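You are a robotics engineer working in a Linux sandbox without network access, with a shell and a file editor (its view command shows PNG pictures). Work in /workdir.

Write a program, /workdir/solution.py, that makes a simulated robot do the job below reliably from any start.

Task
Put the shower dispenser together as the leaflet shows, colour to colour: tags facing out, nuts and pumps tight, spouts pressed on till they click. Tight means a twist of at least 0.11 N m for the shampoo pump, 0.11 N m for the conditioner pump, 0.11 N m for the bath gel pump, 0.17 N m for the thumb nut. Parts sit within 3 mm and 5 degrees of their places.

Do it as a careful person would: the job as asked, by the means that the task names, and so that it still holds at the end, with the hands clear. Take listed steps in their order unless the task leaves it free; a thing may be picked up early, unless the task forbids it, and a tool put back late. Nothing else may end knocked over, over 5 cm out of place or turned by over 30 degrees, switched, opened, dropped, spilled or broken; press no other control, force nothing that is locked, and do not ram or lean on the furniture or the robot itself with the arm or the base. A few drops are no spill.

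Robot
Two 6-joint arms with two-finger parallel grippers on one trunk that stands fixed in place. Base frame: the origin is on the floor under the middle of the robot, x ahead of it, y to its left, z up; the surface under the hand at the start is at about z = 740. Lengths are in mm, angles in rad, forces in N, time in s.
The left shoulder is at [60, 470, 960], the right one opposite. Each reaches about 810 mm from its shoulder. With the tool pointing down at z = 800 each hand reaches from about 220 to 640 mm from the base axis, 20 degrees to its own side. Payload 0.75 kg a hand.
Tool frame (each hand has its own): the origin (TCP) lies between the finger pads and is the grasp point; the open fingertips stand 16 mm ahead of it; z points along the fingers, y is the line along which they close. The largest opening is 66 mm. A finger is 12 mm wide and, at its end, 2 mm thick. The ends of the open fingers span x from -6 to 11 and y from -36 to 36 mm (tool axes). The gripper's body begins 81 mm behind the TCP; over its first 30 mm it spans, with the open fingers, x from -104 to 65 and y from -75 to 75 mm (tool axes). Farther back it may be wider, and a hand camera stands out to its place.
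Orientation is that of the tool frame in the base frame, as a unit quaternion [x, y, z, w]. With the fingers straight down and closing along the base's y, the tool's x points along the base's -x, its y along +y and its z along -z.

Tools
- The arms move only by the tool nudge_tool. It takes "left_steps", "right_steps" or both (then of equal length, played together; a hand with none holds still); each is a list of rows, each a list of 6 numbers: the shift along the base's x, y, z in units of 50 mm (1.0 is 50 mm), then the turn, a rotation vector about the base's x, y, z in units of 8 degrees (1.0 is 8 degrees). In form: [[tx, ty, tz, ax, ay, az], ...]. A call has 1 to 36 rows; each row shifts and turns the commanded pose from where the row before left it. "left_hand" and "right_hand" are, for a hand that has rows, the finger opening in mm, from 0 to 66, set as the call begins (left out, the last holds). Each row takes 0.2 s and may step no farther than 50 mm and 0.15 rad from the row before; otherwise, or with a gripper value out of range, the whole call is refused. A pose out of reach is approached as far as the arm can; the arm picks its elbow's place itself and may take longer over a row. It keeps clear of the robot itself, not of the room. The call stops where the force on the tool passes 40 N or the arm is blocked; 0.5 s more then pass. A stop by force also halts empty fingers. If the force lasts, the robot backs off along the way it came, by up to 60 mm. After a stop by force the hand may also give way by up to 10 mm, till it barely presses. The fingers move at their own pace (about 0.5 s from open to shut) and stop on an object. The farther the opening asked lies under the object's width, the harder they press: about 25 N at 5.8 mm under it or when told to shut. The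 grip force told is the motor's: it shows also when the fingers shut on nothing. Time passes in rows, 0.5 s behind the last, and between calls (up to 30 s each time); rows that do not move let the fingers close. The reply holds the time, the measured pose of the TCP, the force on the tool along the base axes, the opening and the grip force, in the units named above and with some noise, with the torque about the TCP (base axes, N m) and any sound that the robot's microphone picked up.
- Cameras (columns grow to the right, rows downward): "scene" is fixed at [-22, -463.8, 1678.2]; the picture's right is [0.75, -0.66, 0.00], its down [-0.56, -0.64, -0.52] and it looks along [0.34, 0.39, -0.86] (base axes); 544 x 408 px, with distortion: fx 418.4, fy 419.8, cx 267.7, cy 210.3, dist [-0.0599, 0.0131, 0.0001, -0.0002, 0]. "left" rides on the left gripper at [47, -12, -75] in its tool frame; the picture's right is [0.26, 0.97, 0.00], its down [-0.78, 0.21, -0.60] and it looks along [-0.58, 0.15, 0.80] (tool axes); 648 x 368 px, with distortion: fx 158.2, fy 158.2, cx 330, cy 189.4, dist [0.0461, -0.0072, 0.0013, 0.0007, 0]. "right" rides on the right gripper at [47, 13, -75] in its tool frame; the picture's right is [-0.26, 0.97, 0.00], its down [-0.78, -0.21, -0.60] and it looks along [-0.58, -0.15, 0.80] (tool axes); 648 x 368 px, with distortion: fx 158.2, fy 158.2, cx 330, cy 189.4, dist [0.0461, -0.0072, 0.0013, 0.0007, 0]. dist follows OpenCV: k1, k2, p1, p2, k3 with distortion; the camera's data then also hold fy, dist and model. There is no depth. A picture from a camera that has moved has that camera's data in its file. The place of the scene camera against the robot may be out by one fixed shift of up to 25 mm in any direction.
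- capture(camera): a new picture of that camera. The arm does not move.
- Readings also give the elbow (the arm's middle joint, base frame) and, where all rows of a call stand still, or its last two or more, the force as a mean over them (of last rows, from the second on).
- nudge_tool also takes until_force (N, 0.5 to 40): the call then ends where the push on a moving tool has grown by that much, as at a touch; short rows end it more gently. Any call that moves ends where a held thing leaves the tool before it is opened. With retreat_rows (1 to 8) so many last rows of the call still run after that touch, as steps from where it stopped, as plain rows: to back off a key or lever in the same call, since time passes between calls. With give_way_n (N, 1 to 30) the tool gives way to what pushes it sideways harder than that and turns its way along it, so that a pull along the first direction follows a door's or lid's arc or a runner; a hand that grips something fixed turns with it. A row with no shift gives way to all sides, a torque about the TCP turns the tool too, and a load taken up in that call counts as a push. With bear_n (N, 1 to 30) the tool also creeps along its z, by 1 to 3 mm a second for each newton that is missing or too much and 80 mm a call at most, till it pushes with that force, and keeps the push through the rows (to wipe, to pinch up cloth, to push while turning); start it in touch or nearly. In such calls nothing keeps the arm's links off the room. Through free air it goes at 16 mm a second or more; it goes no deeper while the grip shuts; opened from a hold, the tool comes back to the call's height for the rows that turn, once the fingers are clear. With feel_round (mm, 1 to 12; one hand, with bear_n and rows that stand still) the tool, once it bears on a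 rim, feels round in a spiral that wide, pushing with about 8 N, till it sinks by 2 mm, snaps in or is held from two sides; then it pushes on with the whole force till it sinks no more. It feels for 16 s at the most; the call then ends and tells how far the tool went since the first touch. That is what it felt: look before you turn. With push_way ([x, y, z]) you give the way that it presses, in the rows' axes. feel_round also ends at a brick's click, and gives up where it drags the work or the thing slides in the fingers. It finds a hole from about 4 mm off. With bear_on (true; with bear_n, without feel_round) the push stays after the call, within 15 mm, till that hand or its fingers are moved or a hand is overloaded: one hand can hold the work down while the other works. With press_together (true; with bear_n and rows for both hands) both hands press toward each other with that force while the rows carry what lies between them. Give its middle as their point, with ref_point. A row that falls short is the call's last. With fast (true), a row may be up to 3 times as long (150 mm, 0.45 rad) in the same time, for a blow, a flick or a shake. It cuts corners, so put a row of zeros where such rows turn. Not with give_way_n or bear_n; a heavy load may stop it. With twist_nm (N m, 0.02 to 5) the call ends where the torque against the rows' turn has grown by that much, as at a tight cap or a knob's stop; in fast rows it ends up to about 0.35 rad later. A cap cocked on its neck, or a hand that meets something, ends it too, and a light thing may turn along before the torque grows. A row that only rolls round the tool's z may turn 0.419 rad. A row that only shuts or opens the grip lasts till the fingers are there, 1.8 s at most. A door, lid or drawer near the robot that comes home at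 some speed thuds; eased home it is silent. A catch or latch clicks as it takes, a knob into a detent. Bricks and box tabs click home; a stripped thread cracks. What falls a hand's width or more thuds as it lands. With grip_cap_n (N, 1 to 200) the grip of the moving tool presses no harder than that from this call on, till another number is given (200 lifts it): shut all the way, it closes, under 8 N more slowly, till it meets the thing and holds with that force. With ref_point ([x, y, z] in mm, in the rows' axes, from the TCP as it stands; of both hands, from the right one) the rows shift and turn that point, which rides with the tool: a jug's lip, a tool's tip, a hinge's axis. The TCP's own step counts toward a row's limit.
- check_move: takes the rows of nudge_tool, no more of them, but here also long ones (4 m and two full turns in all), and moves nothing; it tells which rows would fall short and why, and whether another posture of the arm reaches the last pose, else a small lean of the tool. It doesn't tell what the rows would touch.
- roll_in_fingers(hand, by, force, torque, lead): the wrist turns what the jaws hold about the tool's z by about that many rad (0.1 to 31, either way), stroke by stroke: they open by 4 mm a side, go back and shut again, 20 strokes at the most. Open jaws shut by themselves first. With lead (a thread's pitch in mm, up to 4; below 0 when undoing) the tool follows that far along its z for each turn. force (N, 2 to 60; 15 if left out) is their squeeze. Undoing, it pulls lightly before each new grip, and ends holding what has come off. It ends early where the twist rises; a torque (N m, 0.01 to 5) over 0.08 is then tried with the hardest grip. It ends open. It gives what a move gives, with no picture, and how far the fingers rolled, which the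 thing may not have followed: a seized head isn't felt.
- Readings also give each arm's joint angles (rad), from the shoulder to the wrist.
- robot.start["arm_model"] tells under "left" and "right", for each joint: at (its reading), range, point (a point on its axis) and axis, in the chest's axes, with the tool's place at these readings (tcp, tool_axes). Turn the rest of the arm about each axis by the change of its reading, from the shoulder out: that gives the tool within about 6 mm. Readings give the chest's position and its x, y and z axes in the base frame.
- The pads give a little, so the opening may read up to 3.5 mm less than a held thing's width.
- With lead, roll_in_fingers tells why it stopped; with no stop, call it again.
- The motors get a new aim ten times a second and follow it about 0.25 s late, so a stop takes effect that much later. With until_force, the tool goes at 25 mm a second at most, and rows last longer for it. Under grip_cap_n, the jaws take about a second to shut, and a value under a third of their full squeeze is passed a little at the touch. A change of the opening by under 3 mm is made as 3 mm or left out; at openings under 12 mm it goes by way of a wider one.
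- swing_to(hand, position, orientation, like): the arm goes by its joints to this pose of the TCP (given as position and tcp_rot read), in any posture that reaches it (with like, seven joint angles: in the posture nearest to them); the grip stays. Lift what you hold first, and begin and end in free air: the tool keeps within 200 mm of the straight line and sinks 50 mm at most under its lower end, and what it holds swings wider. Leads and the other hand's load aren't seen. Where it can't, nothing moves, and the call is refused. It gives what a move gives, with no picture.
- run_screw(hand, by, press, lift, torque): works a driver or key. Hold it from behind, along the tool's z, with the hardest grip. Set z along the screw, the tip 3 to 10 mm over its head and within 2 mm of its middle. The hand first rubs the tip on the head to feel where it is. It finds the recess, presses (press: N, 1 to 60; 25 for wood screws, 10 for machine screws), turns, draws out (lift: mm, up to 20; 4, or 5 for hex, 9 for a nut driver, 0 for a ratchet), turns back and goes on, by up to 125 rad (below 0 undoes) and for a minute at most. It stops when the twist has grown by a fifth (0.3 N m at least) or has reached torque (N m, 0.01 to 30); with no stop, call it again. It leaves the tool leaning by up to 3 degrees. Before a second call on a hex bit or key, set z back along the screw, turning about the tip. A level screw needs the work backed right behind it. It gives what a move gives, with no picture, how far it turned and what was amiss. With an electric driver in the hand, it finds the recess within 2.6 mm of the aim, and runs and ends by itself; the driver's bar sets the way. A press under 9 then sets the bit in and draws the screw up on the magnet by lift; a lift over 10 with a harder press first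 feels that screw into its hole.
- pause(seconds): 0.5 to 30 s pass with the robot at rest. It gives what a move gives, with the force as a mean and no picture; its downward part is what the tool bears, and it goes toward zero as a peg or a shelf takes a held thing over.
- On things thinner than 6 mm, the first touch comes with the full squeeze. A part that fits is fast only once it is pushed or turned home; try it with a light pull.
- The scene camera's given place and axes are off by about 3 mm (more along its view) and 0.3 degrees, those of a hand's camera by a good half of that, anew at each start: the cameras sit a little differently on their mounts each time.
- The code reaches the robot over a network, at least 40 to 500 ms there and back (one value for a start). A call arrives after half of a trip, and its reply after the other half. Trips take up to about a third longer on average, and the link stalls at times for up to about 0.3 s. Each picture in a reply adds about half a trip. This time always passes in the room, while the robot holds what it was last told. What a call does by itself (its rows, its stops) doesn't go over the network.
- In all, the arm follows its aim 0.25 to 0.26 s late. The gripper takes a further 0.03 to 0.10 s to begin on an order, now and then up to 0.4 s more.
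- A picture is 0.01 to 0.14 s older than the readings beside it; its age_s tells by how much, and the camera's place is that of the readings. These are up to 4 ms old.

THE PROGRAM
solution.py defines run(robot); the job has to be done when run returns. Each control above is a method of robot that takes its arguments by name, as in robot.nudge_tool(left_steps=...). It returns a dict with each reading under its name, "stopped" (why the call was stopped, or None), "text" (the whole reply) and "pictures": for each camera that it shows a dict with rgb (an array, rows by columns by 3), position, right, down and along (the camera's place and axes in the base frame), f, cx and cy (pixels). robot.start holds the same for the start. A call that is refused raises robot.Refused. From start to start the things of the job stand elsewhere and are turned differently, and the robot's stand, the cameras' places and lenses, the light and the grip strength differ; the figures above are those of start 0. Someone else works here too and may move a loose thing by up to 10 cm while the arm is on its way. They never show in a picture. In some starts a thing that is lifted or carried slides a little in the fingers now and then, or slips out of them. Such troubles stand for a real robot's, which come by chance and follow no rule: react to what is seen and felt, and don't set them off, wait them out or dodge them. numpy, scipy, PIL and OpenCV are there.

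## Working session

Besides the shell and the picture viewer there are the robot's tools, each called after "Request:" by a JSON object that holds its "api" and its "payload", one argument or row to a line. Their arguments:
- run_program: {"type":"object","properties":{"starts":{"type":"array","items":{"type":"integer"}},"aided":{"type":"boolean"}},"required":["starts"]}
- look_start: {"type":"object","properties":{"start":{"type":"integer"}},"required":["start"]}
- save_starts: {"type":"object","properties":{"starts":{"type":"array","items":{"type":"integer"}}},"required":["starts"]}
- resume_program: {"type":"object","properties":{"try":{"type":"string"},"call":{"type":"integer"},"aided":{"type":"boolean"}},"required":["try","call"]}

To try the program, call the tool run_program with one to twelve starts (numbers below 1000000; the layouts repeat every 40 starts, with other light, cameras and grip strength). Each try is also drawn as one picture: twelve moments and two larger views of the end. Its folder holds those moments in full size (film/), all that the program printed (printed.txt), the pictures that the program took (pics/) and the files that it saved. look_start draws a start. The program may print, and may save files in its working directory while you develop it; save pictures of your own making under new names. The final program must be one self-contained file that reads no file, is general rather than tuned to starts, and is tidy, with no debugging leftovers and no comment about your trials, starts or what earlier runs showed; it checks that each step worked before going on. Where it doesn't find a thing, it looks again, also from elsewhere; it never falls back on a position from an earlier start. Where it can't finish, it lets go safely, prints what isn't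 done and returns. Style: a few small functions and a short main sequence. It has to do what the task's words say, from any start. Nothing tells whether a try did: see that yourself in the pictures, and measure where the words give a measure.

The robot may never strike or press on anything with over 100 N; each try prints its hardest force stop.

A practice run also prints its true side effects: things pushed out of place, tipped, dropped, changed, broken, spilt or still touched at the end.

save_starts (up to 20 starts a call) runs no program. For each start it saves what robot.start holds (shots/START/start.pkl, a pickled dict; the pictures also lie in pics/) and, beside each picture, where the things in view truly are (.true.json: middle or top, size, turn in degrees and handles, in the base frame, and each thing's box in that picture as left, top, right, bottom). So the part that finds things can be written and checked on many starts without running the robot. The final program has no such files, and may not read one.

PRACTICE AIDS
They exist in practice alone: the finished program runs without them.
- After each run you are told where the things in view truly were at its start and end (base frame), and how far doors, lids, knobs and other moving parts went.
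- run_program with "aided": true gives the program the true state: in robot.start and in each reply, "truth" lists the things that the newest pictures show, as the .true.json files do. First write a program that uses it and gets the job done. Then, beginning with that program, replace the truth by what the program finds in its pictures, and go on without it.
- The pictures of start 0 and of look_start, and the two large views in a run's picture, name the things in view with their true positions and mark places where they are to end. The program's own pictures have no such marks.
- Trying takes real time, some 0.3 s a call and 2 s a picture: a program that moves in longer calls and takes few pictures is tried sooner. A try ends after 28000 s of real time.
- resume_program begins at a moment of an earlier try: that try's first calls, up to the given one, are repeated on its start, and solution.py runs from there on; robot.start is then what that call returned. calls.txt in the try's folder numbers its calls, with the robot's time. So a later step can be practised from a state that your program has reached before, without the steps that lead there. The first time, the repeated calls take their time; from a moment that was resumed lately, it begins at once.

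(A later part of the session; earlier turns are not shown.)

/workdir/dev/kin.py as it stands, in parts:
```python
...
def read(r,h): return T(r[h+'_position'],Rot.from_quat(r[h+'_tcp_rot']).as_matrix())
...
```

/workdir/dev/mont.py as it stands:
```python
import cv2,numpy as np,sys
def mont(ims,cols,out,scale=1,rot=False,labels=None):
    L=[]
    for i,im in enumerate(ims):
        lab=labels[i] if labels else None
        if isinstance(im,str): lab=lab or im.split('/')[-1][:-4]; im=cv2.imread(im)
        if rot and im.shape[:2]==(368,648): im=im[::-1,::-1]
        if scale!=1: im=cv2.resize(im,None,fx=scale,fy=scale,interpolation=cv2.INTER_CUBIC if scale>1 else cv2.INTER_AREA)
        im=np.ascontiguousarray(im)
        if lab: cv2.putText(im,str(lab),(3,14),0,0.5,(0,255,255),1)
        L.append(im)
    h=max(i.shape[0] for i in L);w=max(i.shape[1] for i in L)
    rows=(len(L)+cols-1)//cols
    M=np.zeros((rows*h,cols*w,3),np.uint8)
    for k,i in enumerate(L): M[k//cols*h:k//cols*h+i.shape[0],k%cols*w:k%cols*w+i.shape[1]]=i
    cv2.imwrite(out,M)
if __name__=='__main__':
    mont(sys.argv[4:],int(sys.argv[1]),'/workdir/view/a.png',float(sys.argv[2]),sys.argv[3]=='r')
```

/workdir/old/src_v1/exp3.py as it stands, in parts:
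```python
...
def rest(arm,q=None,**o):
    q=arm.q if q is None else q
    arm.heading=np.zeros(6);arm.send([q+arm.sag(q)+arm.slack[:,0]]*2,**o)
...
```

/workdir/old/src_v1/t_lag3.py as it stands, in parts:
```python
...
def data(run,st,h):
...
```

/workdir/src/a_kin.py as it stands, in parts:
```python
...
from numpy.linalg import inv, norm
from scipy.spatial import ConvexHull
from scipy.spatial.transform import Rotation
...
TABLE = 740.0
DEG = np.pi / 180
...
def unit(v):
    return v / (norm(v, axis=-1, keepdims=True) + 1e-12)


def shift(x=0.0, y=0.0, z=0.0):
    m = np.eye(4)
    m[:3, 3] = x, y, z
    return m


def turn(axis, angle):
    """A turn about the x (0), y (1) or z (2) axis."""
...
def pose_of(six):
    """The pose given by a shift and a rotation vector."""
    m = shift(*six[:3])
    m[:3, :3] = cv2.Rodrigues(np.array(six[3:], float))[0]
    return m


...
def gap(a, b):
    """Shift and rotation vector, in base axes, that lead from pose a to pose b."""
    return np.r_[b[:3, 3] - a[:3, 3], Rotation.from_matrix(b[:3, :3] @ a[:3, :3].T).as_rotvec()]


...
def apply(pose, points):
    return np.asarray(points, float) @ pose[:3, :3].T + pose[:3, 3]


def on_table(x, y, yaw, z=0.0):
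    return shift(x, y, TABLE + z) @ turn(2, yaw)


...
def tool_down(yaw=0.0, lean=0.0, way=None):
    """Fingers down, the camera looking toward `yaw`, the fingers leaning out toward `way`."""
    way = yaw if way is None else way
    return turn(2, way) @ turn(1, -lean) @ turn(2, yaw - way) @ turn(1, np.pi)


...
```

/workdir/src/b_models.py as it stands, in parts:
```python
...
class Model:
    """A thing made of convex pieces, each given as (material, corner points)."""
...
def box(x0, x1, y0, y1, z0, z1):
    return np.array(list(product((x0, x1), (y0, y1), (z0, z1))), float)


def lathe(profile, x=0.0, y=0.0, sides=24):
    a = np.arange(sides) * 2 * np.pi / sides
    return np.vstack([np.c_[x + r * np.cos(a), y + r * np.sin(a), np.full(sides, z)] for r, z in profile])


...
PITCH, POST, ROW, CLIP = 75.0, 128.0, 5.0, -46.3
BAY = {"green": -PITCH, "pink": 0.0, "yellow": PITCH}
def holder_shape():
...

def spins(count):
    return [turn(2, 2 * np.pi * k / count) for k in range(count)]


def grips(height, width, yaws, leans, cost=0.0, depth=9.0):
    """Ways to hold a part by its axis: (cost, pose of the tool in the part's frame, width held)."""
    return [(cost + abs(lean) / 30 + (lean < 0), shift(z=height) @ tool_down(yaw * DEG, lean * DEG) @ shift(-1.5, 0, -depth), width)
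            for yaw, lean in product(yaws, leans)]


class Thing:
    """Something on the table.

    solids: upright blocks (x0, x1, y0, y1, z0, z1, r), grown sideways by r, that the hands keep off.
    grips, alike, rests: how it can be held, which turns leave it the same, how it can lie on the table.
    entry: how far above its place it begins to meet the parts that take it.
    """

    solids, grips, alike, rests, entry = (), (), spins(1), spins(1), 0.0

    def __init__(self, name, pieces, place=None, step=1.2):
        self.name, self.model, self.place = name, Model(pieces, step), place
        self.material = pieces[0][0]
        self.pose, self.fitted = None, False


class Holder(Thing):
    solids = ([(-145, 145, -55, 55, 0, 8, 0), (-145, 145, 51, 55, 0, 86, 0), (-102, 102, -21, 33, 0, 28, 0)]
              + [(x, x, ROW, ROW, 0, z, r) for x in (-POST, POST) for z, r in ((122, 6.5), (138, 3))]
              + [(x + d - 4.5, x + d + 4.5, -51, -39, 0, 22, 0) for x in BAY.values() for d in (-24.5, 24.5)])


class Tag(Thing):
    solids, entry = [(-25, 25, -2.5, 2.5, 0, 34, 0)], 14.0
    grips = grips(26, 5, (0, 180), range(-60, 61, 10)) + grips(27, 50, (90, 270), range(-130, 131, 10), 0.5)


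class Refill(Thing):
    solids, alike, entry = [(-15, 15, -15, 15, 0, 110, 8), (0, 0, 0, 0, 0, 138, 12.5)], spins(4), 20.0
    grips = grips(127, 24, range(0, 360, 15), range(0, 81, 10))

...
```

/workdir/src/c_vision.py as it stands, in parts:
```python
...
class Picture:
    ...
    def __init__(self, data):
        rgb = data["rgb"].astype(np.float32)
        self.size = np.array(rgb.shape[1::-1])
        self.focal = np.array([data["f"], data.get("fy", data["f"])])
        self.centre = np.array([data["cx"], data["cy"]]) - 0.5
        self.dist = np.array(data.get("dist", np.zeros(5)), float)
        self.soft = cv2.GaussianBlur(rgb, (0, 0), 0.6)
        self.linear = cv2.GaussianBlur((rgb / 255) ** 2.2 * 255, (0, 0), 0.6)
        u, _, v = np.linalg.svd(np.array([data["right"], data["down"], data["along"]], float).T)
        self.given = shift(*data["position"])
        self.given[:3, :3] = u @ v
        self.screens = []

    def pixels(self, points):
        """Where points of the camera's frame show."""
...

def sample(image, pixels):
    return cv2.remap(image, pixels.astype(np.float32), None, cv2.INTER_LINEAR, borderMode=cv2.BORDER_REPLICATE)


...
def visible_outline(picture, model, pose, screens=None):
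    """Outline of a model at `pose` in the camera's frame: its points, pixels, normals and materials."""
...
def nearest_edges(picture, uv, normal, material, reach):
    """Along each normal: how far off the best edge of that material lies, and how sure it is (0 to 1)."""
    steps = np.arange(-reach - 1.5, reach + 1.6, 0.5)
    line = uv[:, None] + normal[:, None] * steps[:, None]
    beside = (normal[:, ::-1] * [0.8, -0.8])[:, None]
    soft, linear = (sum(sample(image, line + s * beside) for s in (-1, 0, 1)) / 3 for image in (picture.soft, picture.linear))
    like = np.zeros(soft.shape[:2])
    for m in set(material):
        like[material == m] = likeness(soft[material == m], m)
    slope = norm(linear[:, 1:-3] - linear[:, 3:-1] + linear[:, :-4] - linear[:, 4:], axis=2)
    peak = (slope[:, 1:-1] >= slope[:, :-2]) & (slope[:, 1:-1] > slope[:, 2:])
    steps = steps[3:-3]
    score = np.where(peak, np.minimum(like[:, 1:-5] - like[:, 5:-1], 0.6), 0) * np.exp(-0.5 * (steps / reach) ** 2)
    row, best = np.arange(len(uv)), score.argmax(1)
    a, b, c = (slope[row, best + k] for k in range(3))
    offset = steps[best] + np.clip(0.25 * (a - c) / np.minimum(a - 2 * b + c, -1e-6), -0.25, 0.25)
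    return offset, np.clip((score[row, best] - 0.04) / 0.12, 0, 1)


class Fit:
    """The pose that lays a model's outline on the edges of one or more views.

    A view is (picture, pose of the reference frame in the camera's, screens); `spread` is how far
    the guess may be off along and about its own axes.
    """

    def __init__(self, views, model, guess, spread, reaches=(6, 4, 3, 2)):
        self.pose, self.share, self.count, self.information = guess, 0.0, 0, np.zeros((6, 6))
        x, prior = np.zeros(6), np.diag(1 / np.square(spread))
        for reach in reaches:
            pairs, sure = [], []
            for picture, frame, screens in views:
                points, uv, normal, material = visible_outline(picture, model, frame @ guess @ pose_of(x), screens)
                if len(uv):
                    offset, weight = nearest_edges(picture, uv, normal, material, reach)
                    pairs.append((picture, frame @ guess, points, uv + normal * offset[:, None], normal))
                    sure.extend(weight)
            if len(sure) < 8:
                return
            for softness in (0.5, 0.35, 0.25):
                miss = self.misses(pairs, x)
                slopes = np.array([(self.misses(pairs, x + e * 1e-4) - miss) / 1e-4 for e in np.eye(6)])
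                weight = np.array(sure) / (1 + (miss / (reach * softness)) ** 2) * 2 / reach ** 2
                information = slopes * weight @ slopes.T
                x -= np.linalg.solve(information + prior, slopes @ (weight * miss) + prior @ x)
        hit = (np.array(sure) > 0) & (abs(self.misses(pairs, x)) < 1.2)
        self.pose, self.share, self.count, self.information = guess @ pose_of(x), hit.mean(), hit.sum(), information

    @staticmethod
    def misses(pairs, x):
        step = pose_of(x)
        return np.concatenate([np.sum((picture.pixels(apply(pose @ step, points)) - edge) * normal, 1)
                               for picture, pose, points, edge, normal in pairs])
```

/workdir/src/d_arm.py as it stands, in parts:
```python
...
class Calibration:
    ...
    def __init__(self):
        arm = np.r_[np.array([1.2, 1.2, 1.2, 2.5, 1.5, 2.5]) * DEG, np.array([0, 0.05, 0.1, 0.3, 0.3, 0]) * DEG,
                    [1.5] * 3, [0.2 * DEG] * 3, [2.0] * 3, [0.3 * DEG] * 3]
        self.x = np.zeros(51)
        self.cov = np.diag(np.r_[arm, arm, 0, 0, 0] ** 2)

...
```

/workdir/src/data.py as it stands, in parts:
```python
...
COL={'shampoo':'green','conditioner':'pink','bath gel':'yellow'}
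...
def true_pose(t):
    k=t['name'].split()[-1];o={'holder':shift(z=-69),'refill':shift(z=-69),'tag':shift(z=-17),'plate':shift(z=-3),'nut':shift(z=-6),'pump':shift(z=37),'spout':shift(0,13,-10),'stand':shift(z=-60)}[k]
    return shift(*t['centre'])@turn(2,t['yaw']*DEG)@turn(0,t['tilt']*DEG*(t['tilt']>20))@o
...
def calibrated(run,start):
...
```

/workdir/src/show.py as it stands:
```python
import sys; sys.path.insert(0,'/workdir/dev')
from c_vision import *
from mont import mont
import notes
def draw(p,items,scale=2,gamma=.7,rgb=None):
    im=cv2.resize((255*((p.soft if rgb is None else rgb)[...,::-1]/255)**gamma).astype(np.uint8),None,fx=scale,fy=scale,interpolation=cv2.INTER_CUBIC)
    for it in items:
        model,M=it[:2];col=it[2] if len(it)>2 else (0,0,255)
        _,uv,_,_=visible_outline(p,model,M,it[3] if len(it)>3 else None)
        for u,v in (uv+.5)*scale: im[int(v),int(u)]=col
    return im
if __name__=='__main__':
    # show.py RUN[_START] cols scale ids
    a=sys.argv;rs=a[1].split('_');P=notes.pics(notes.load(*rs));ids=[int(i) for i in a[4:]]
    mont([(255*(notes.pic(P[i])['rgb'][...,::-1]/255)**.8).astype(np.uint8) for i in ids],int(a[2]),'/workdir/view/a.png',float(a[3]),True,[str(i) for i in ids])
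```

View /workdir/view/a.png

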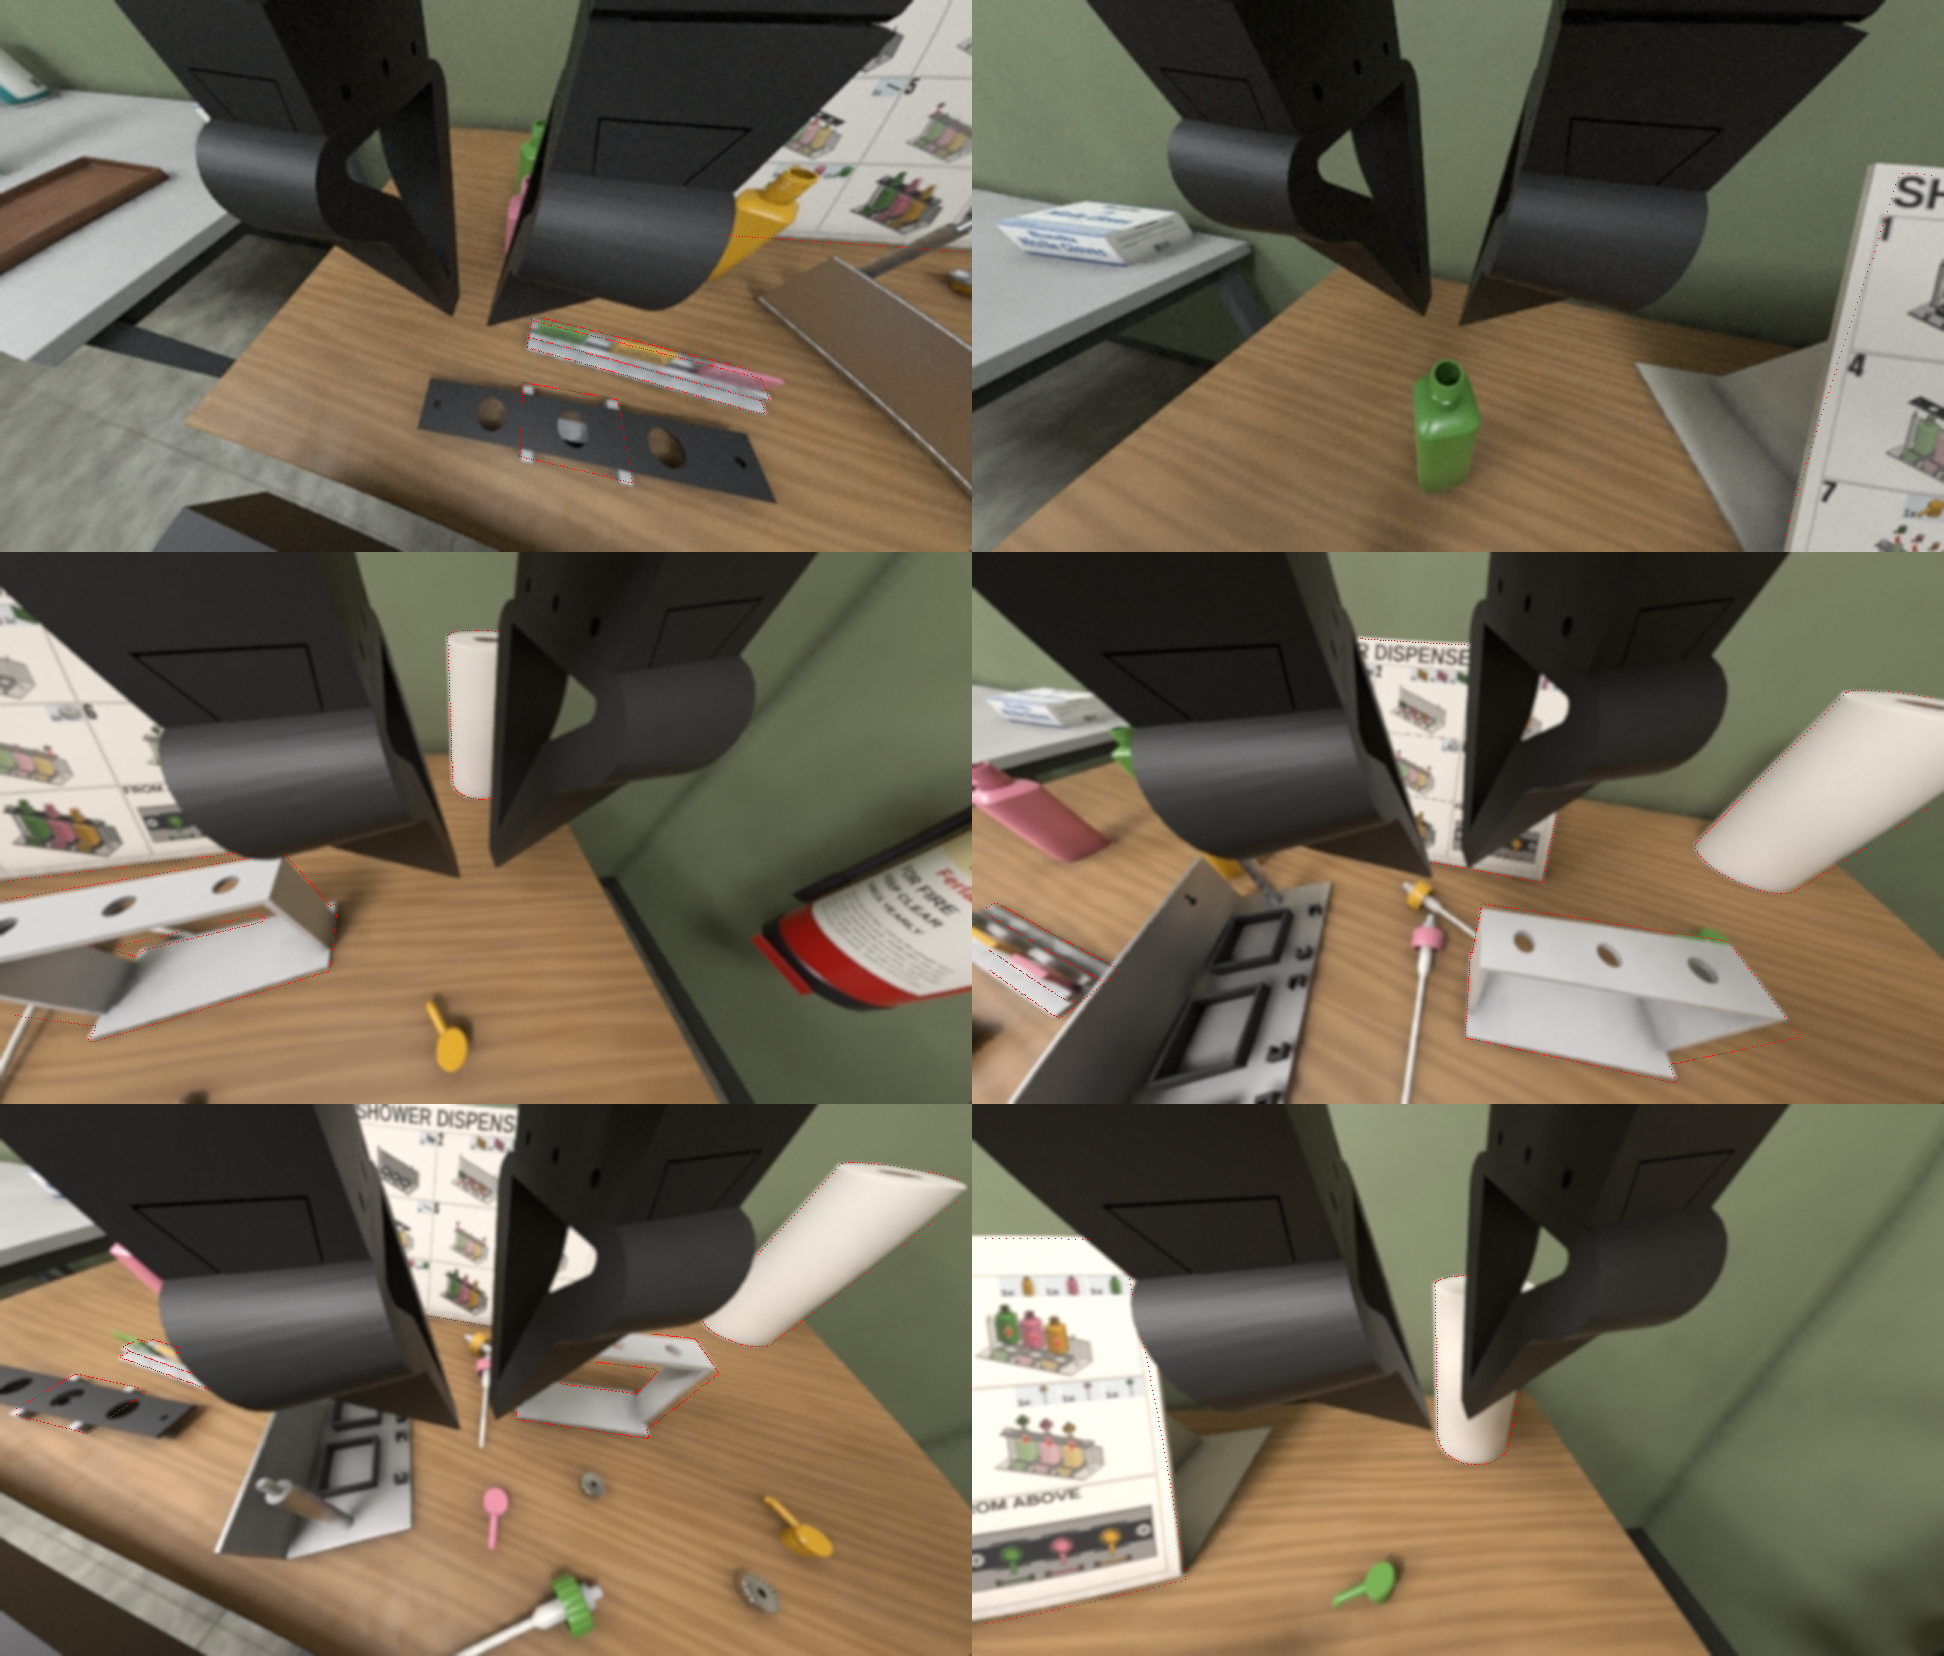

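```bash
cd /workdir/src; python3 - <<'E'
s=open('b_models.py').read()
a=s.index('def spins')
s=s[:a]+'''def spins(count):
    return [turn(2, 2 * np.pi * k / count) for k in range(count)]


def grips(height, width, yaws, leans, cost=0.0, depth=9.0):
    """Ways to hold a part by its axis: (cost, pose of the tool in the part's frame, width held)."""
    return [(cost + abs(lean) / 30 + (lean < 0), shift(z=height) @ tool_down(yaw * DEG, lean * DEG) @ shift(-1.5, 0, -depth), width)
            for yaw, lean in product(yaws, leans)]


class Thing:
    """Something on the table.

    solids: upright blocks (x0, x1, y0, y1, z0, z1, r), grown sideways by r, that the hands keep off.
    grips, alike: how it can be held, and which turns leave it the same.
    rests: how it can lie on the table, the usual way first; rock: how far it may be tilted from that.
    entry: how far above its place it begins to meet the parts that take it.
    """

    solids, grips, alike, rests, rock, entry, step = (), (), spins(1), spins(1), 0.01, 0.0, 1.2

    def __init__(self, name, place=None, *colour):
        self.name, self.place, self.model = name, place, Model(self.shape(*colour), self.step)
        self.pose, self.fitted = None, False


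class Holder(Thing):
    shape, step = staticmethod(holder_shape), 2.5
    solids = ([(-145, 145, -55, 55, 0, 8, 0), (-145, 145, 51, 55, 0, 86, 0), (-102, 102, -22, 32, 0, 28, 0)]
              + [(x, x, ROW, ROW, 0, z, r) for x in (-POST, POST) for z, r in ((122, 6.5), (138, 3))]
              + [(x + d - 4.5, x + d + 4.5, CLIP - 6, CLIP + 6, 0, 22, 0) for x in BAY.values() for d in (-24.5, 24.5)])


class Tag(Thing):
    shape = staticmethod(tag_shape)
    solids, entry, rests, rock = [(-25, 25, -2.5, 2.5, 0, 34, 0)], 14.0, [shift(z=5)], 0.03
    grips = grips(26, 5, (0, 180), range(-60, 61, 10)) + grips(27, 50, (90, 270), range(-130, 131, 10), 0.5)


class Refill(Thing):
    shape = staticmethod(refill_shape)
    solids, alike, entry = [(-14, 14, -14, 14, 0, 110, 9), (0, 0, 0, 0, 0, 138, 12.5)], spins(4), 20.0
    grips = grips(127, 24, range(0, 360, 15), range(0, 81, 10))


class Plate(Thing):
    shape = staticmethod(plate_shape)
    solids, alike, entry, rests = [(-142, 142, -22, 22, 0, 6, 0)], spins(2), 24.0, [shift(z=12)]
    grips = grips(3, 44, (0, 180), range(-60, 61, 10))


class Nut(Thing):
    shape = staticmethod(nut_shape)
    solids, alike, entry = [(0, 0, 0, 0, 0, 12, 12.5)], spins(18), 10.0
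    grips = grips(9, 24, range(0, 360, 20), range(0, 51, 10))


class Pump(Thing):
    shape = staticmethod(pump_shape)
    solids = [(0, 0, 0, 0, z0, z1, r) for z0, z1, r in ((0, 17, 16.5), (-22, 26, 7), (-110, 36, 3))]
    alike, entry, rests, rock = spins(24), 120.0, [shift(z=16) @ turn(1, 85 * DEG)], 0.08
    grips = grips(8.5, 33, (0, 180), range(-100, 101, 10))


class Spout(Thing):
    shape = staticmethod(spout_shape)
    solids, entry = [(0, 0, 0, 0, 0, 20, 12.5), (-3.5, 3.5, -38, 0, 10, 19, 0)], 10.0
    grips = grips(11, 24, (90, 270), range(-60, 61, 10)) + grips(11, 24, (55, 70, 110, 125, 235, 250, 290, 305), range(-60, 61, 10), 0.5)


class Fixture(Thing):
    """Something that is only in the way."""

    material, step, alike = "white", 4.0, spins(2)

    def shape(self):
        return [(self.material, lathe([(r, block[4]), (r, block[5])]) if r else box(*block)) for *block, r in self.solids]


class PumpStand(Fixture):
    solids = [(-85, 85, -35, 35, 0, 4, 0), (-85, 85, -20, 20, 116, 120, 0), (-85, -81, -20, 20, 4, 116, 0), (81, 85, -20, 20, 4, 116, 0)]


class TagStand(Fixture):
    material, solids = "steel", [(-110, 110, -20, 20, 0, 5, 0), (-110, 110, -8, 8, 5, 14, 0)]


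class PlateRest(Fixture):
    solids = [(x, x + 10, -30, 30, 0, 20, 0) for x in (-45, 35)]


class Roll(Fixture):
    solids, alike = [(0, 0, 0, 0, 0, 230, 56)], spins(24)


class Leaflet(Fixture):
    material, alike = "steel", spins(1)
    solids = [(-211, 211, z * 0.49 - 2, 195, 0, z + 20, 0) for z in range(0, 261, 19)]

    def shape(self):
        return [(self.material, apply(turn(0, -26 * DEG), box(-210, 210, 0, 2, 0, 297)))]


HOLDER = Model(holder_shape(), 2.5)  # DEV
'''
open('b_models.py','w').write(s)

s=open('c_vision.py').read()
s=s.replace('''        rgb = data["rgb"].astype(np.float32)
        self.size = np.array(rgb.shape[1::-1])
''','''        self.rgb = np.ascontiguousarray(data["rgb"], np.uint8)
        self.size = np.array(self.rgb.shape[1::-1])
''')
s=s.replace('''        self.soft = cv2.GaussianBlur(rgb, (0, 0), 0.6)
        self.linear = cv2.GaussianBlur((rgb / 255) ** 2.2 * 255, (0, 0), 0.6)
''','')
s=s.replace('''def sample(image''','''@lru_cache(4)
def smoothed(picture):
    """The picture a little blurred: as it is, and in linear light."""
    levels = np.linspace(0, 1, 256, dtype=np.float32)
    return [cv2.GaussianBlur(cv2.LUT(picture.rgb, 255 * levels ** power), (0, 0), 0.6) for power in (1, 2.2)]


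def sample(image''')
s=s.replace("for image in (picture.soft, picture.linear))","for image in smoothed(picture))")
a=s.index('class Fit')
s=s[:a]+'''class Fit:
    """The pose that lays a model's outline on the edges of one or more views.

    A view is (picture, pose of the reference frame in the camera's, screens); `spread` is how far
    the guess may be off along and about the axes of the frame `about`, by default its own.
    """

    def __init__(self, views, model, guess, spread, reaches=(6, 4, 3, 2), about=None):
        self.pose, self.share, self.count, self.information = guess, 0.0, 0, np.zeros((6, 6))
        about = guess if about is None else about
        inner, x, prior = inv(about) @ guess, np.zeros(6), np.diag(1 / np.square(spread))
        for reach in reaches:
            pairs, sure = [], []
            for picture, frame, screens in views:
                points, uv, normal, material = visible_outline(picture, model, frame @ about @ pose_of(x) @ inner, screens)
                if len(uv):
                    offset, weight = nearest_edges(picture, uv, normal, material, reach)
                    pairs.append((picture, frame @ about, apply(inner, points), uv + normal * offset[:, None], normal))
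                    sure.extend(weight)
            self.shown = len(sure)
            if len(sure) < 8:
                return
            for softness in (0.5, 0.35, 0.25):
                miss = self.misses(pairs, x + np.eye(7, 6) * 1e-4)
                miss, slopes = miss[6], (miss[:6] - miss[6]) / 1e-4
                weight = np.array(sure) / (1 + (miss / (reach * softness)) ** 2) * 2 / reach ** 2
                information = slopes * weight @ slopes.T
                x -= np.linalg.solve(information + prior, slopes @ (weight * miss) + prior @ x)
        hit = (np.array(sure) > 0) & (abs(self.misses(pairs, [x])[0]) < 1.2)
        self.pose, self.share, self.count, self.information = about @ pose_of(x) @ inner, hit.mean(), hit.sum(), information

    @staticmethod
    def misses(pairs, sixes):
        steps = np.array([pose_of(x) for x in sixes])
        out = []
        for picture, frame, points, edge, normal in pairs:
            poses = (frame @ steps).transpose(0, 2, 1)
            out.append(np.sum((picture.pixels(points @ poses[:, :3, :3] + poses[:, 3:, :3]) - edge) * normal, -1))
        return np.hstack(out)


# ---------------------------------------------------------------- finding things by their colours

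LEVELS = np.array([4, 11, 17, 24, 31, 50, 75, 100, 118, 160, 215])
WOOD = np.array([0.23, -0.35])
WHOLE_TABLE = (150, 920, -680, 680)


def ramp(values, none, full):
    return np.clip((values - none) / (full - none), 0, 1)


def colour_maps(picture):
    """For each material, how much each pixel looks like it (0 to 255), with the wood as white balance."""
    r, g, b = np.moveaxis(np.log(smoothed(picture)[0] + 8), -1, 0)
    red, blue, light = r - g, b - g, g - 4.8
    wood = np.hypot(red - WOOD[0], blue - WOOD[1]) < 0.12
    if wood.mean() > 0.03:
        red, blue, light = (c - np.float32(np.median(c[wood]) - w) for c, w in zip((red, blue, light), (*WOOD, 0)))
    grey = ramp(np.hypot(red, blue), 0.33, 0.18)
    maps = {"green": ramp(red, -0.1, -0.2) * ramp(blue, -0.15, -0.35), "pink": ramp(red + blue, 0.1, 0.28),
            "yellow": ramp(blue + 1.5 * red, -0.1, -0.28) * ramp(red, -0.02, 0.08), "steel": grey,
            "white": grey * ramp(light, -0.5, 0.1), "slate": grey * ramp(light, 0.4, -0.1), "black": grey * ramp(light, -0.4, -0.9)}
    return {material: (image * 255).astype(np.uint8) for material, image in maps.items()}


def blot(picture, mask, model, pose, materials):
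    """Clear the mask where the pieces of a model show."""
    for k, (material, _) in enumerate(model.pieces):
        points = apply(pose, model.points[model.piece == k][::3])
        points = points[points[:, 2] > 0.3 * norm(points, axis=1)]
        if material in materials and len(points):
            hull = cv2.convexHull(picture.pixels(points).round().astype(np.int32))
            cv2.polylines(cv2.fillConvexPoly(mask, hull, 0), [hull], True, 0, 5)


def probes(model, rest):
    """Points in and around a resting thing: (material, level, x and y, weight)."""
    rng, edge, out = np.random.default_rng(0), apply(rest, model.points), []
    for material in sorted(set(model.material) - {"bright", "unseen", "none"}):
        a = np.sort(rng.choice(np.flatnonzero(model.material[model.piece] == material), 3000))
        b = a[np.lexsort((rng.random(len(a)), model.piece[a]))]
        inside = rng.permutation(edge[a] + (edge[b] - edge[a]) * rng.uniform(0.05, 0.5, (len(a), 1)))
        around = rng.permutation(edge[a]) + 8 * unit(rng.normal(size=inside.shape) * [1, 1, 0])
        around = around[cKDTree(np.r_[inside, edge[a]][:, :2]).query(around[:, :2])[0] > 5]
        size = min(np.ptp(inside[:, :2]), 24)
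        for points, weight in ((inside, size), (around, -size)):
            off = abs(points[:, 2:] - LEVELS)
            keep = np.argsort(off.min(1) > 3.5, kind="stable")[:40]
            out += [(material, LEVELS[off[i].argmin()], points[i, :2], weight / len(keep)) for i in keep]
    return out


class Finder:
    """Lays the colours of some pictures over the table, level by level, and scans them for a shape."""

    def __init__(self, pictures, cameras, area=WHOLE_TABLE):
        self.pictures, self.cameras, self.area = pictures, cameras, area
        self.maps = [colour_maps(p) for p in pictures]
        self.open = [{kind: np.full(p.size[::-1], 255, np.uint8) for kind in (*BAY, "grey")} for p in pictures]
        for picture, masks in zip(pictures, self.open):
            for (model, pose), mask in product(picture.screens, masks.values()):
                blot(picture, mask, model, pose, model.material)

    def rule_out(self, thing):
        """Let nothing else be found in the pixels that a known thing explains."""
        for picture, camera, masks in zip(self.pictures, self.cameras, self.open):
            for material in set(thing.model.material) - {"none"}:
                blot(picture, masks.get(material, masks["grey"]), thing.model, inv(camera) @ thing.pose, [material])

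    def layer(self, material, level, cell, pad):
        """The share of the views that show the material, for each cell at that height."""
        x, y = (np.arange(low + (1.5 - pad) * cell, high + (pad + 4) * cell, 4 * cell) for low, high in (self.area[:2], self.area[2:]))
        grid = np.stack(np.meshgrid(x, y, TABLE + level, indexing="ij"), -1)[:, :, 0]
        total = np.zeros((2, 4 * len(x), 4 * len(y)), np.float32)
        for picture, camera, maps, masks in zip(self.pictures, self.cameras, self.maps, self.open):
            points = apply(inv(camera), grid)
            weight = (points[..., 2] > 0.3 * norm(points, axis=-1)) * (300 / np.clip(norm(points, axis=-1), 200, 600)) ** 3
            uv, weight = (cv2.resize(a.astype(np.float32), None, fx=4, fy=4) for a in (picture.pixels(points), weight))
            weight *= cv2.remap(masks.get(material, masks["grey"]), uv, None, cv2.INTER_NEAREST)
            total[0] += weight * cv2.remap(maps[material], uv, None, cv2.INTER_LINEAR)
            total[1] += weight
        return cv2.GaussianBlur((total[0] / 255 + 2) / (total[1] + 10), (0, 0), 0.5)

    def scan(self, thing, rest, count=3):
        """The likeliest poses of a thing that rests in a given way, each with its score."""
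        cell, spots = (3.0 if thing.model.radius < 80 else 6.0), probes(thing.model, rest)
        pad = int(max(norm(spot[2]) for spot in spots) / cell) + 2
        layers = {key: self.layer(*key, cell, pad) for key in {spot[:2] for spot in spots}}
        nx, ny = (int((high - low) / cell) for low, high in (self.area[:2], self.area[2:]))
        span = 2 * np.pi / (len(thing.alike) if rest[2, 2] > 0.9 else 1)
        best, best_yaw = np.full((nx, ny), -np.inf, np.float32), np.zeros((nx, ny))
        for yaw in np.arange(0, span, 2 / pad):
            score, spin = np.zeros((nx, ny), np.float32), turn(2, yaw)[:2, :2] / cell
            for material, level, xy, weight in spots:
                i, j = (spin @ xy + pad).round().astype(int)
                cv2.scaleAdd(layers[material, level][i:i + nx, j:j + ny], weight, score, score)
            best_yaw[score > best] = yaw
            best = np.maximum(best, score)
        best /= sum(max(spot[3], 0) for spot in spots)
        found = []
        for _ in range(count):
            i, j = np.unravel_index(best.argmax(), best.shape)
            found.append((best[i, j], on_table(self.area[0] + i * cell, self.area[2] + j * cell, best_yaw[i, j]) @ rest))
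            cv2.circle(best, (int(j), int(i)), 6, -1, -1)
        return found
'''
open('c_vision.py','w').write(s)
s=open('a_kin.py').read().replace('import ConvexHull','import ConvexHull, cKDTree');open('a_kin.py','w').write(s)
s=open('show.py').read().replace('p.soft','p.rgb');open('show.py','w').write(s)
s=open('d_arm.py').read().replace("[1.5] * 3, [0.2 * DEG] * 3, [2.0] * 3, [0.3 * DEG] * 3]","1.7, 1.7, 2.4, [0.2 * DEG] * 3, 3, 3, 2, [0.3 * DEG] * 3]");open('d_arm.py','w').write(s)
E
cat > t_scan.py <<'E'
from data import *
import time
NAME={v:k for k,v in COL.items()}
def make():
    return ([Holder('dispenser holder'),Leaflet('leaflet'),Roll('roll'),PumpStand('pump stand'),Plate('lock plate'),TagStand('tag stand')]+[K(NAME[c]+' '+K.__name__.lower(),None,c) for K in(Refill,Tag,Pump,Spout) for c in BAY]+[Nut('thumb nut'),Nut('thumb nut')])
def err(T,name,pose):
    c=[true_pose(t) for t in T if t['name']==name];return min([norm((M-pose)[:2,3]) for M in c],default=-1)
if __name__=='__main__':
  for s in map(int,sys.argv[1:]):
    P,T,cal,arms=calibrated(30,s);th=make();t0=time.time();H=true_pose([t for t in T if 'holder' in t['name']][0])
    for ps in([P[0]],P[1:7]+P[13:19]):
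        F=Finder(ps,[p.given for p in ps]);print(s,'holder',[f'{sc:.2f}/{err(T,th[0].name,M):.0f}/{gap(H,M)[5]/DEG:.0f}' for sc,M in F.scan(th[0],np.eye(4))])
    F=Finder(P[1:],[p.pose for p in P[1:]]);out=[]
    for t in th:
        c=F.scan(t,t.rests[0]);t.pose=c[0][1];F.rule_out(t);out.append(t.name.split()[-1][:4]+' '+','.join(f'{sc*100:.0f}'+('*' if 0<=err(T,t.name,M)<8 else '') for sc,M in c[:2]))
    print(*out,round(time.time()-t0))
E
export OMP_NUM_THREADS=1 OPENBLAS_NUM_THREADS=1; (python3 t_scan.py 31 18 1 9 23 26 > /tmp/o1 2>&1 & python3 t_scan.py 29 34 38 14 20 22 > /tmp/o2 2>&1; wait); cat /tmp/o1 /tmp/o2
```

```text
31 holder ['0.26/18/1', '0.24/46/-169', '0.21/80/100']
31 holder ['0.24/656/52', '0.23/712/-19', '0.22/686/175']
hold 28*,23 leaf 56,55 roll 38,29 stan 48,37 plat 31,28 stan 61,56 refi 52*,46 refi 55*,42 refi 52*,40 tag 49,40 tag 56*,47 tag 48,46 pump 62*,35 pump 38,36 pump 68*,43 spou 46*,40 spou 63*,40 spou 33,32* nut 66*,63* nut 63*,42 8
18 holder ['0.25/695/41', '0.21/16/-168', '0.20/661/41']
18 holder ['0.24/51/13', '0.23/25/-176', '0.21/73/-172']
hold 36*,32 leaf 53,50 roll 36,31 stan 47,31 plat 36*,33 stan 47,40 refi 58*,39 refi 52*,34 refi 48*,33 tag 43,41 tag 70*,52 tag 49,42 pump 53*,43 pump 67*,43 pump 62*,33 spou 68*,46 spou 60*,46 spou 35*,34 nut 65*,58* nut 58*,31 7
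1 holder ['0.26/13/-0', '0.23/680/-139', '0.20/241/-4']
1 holder ['0.21/28/-83', '0.20/50/99', '0.19/291/8']
hold 32*,24 leaf 50,49 roll 34,32 stan 48,33 plat 37*,30 stan 60,55 refi 50,36 refi 57*,41 refi 59*,41 tag 52*,44 tag 65,58* tag 48,46 pump 50*,42 pump 40,37* pump 44*,32 spou 49*,31 spou 46,46 spou 61*,46 nut 63*,42 nut 42,41* 7
9 holder ['0.33/12/-2', '0.27/63/-180', '0.26/37/-2']
9 holder ['0.22/723/-33', '0.21/323/38', '0.20/360/42']
hold 31*,27 leaf 56,49 roll 37,33 stan 51,40 plat 32,28* stan 56,52 refi 52*,39 refi 44*,33 refi 50,42 tag 47*,46 tag 67*,47 tag 61,49 pump 39*,36 pump 67*,51 pump 64*,39 spou 65*,35 spou 59*,44 spou 40*,33 nut 67*,57* nut 57*,43 7
23 holder ['0.21/396/170', '0.21/748/59', '0.20/378/170']
23 holder ['0.29/7/-178', '0.26/76/-0', '0.26/50/-174']
hold 28*,24 leaf 47,46 roll 46,34 stan 46,35 plat 32*,30 stan 69,61 refi 47*,40 refi 52*,42 refi 50*,44 tag 38,36 tag 51*,50 tag 44,38 pump 46*,28 pump 54*,35 pump 48*,27 spou 57*,30 spou 69*,47 spou 43*,33 nut 70*,50* nut 50*,46 8
26 holder ['0.33/22/-0', '0.23/755/-8', '0.23/100/-0']
26 holder ['0.28/11/-0', '0.23/765/-95', '0.23/58/-0']
hold 33*,24 leaf 57,50 roll 36,34 stan 49,39 plat 33*,27 stan 57,49 refi 52*,41 refi 53*,40 refi 55*,45 tag 43,34* tag 58,47 tag 48,43 pump 36*,33 pump 65*,47 pump 65*,34 spou 38*,33 spou 40,39* spou 26,22 nut 71*,68* nut 68*,45 8
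29 holder ['0.24/650/49', '0.21/45/-156', '0.20/615/49']
29 holder ['0.24/52/6', '0.23/20/-164', '0.23/659/-2']
hold 36*,31 leaf 51,47 roll 34,33 stan 52,36 plat 41*,35 stan 61,58 refi 57*,38 refi 55*,40 refi 59*,37 tag 53,42* tag 57*,54 tag 54,43 pump 61*,36 pump 75*,57 pump 65*,42 spou 52,43 spou 75*,60 spou 40*,38 nut 63*,62* nut 62*,51 8
34 holder ['0.29/14/-167', '0.24/65/-1', '0.23/87/-167']
34 holder ['0.29/6/-1', '0.24/54/-171', '0.24/562/74']
hold 35*,25 leaf 49,48 roll 33,26 stan 49,38 plat 35*,28 stan 62,60 refi 59*,40 refi 59*,39 refi 50*,36 tag 40*,36 tag 63*,56 tag 52,42 pump 50,35 pump 35,33 pump 44*,29 spou 55*,32 spou 35,32 spou 37*,31 nut 73*,69* nut 69*,44 8
38 holder ['0.25/4/-173', '0.23/751/48', '0.23/51/-169']
38 holder ['0.27/20/-173', '0.25/69/179', '0.22/82/1']
hold 32*,29 leaf 48,46 roll 32,32 stan 47,37 plat 32,30 stan 58,54 refi 56*,38 refi 51*,37 refi 52,43 tag 44*,43 tag 55,54* tag 47,38 pump 56*,43 pump 56*,35 pump 52*,37 spou 41*,25 spou 52,44 spou 45,38* nut 69*,58* nut 58*,33 7
14 holder ['0.27/246/77', '0.26/31/2', '0.26/83/125']
14 holder ['0.25/62/-176', '0.24/27/160', '0.24/62/2']
hold 34*,27 leaf 53,44 roll 32,32 stan 44,41 plat 36*,32 stan 65,64 refi 51*,39 refi 58*,43 refi 53*,39 tag 41*,39 tag 54,50* tag 47,45 pump 33,33 pump 65*,43 pump 47*,36 spou 56*,28 spou 50,43 spou 31*,26 nut 68*,58* nut 58*,40 7
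20 holder ['0.27/27/2', '0.24/408/-6', '0.24/351/-54']
20 holder ['0.23/11/2', '0.20/329/65', '0.19/55/-78']
hold 30*,23 leaf 55,49 roll 39,34 stan 44,40 plat 38*,30 stan 60,51 refi 55*,50 refi 58*,44 refi 55*,40 tag 39,36 tag 55*,51 tag 60,40 pump 41*,29 pump 55*,39 pump 58*,36 spou 53*,34 spou 66*,41 spou 44*,33 nut 66*,63* nut 63*,43 7
22 holder ['0.24/748/62', '0.22/18/-171', '0.21/51/-167']
22 holder ['0.30/21/177', '0.29/61/-179', '0.27/38/-1']
hold 36*,29 leaf 45,44 roll 39,34 stan 44,40 plat 33,28 stan 64,64 refi 52*,36 refi 61*,44 refi 47,39 tag 52,44 tag 56,51* tag 43,42 pump 60*,44 pump 56*,51 pump 38*,36 spou 46,32* spou 44,40 spou 59*,35 nut 69*,68* nut 68*,36 8
```

```bash
cd /workdir/src; export OMP_NUM_THREADS=1 OPENBLAS_NUM_THREADS=1; cat > /tmp/a.py <<'E'
import sys; sys.path[:0]=['/workdir/src']
from data import *
from mont import mont
ims=[]
for s in(22,34):
    P,T,cal,arms=calibrated(30,s);F=Finder(P[1:],[p.pose for p in P[1:]])
    for h in(11,24):
        L={m:F.layer(m,h,3.,0) for m in('green','pink','yellow','steel')}
        im=sum(L[m][...,None]**2*np.array(c) for m,c in(('green',(0,255,0)),('pink',(200,0,255)),('yellow',(0,255,255)),('steel',(200,120,120))))
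        im=np.clip(im,0,255).astype(np.uint8)
        for t in T: x,y=true_pose(t)[:2,3];im[round((x-150)/3),round((y+680)/3)]=(0,0,255) if 'cond' not in t['name'] else 255
        ims.append(im[::-1,::-1])
mont(ims,2,'/workdir/view/a.png',2)
E
python3 /tmp/a.py
```

```text
(no output)
```

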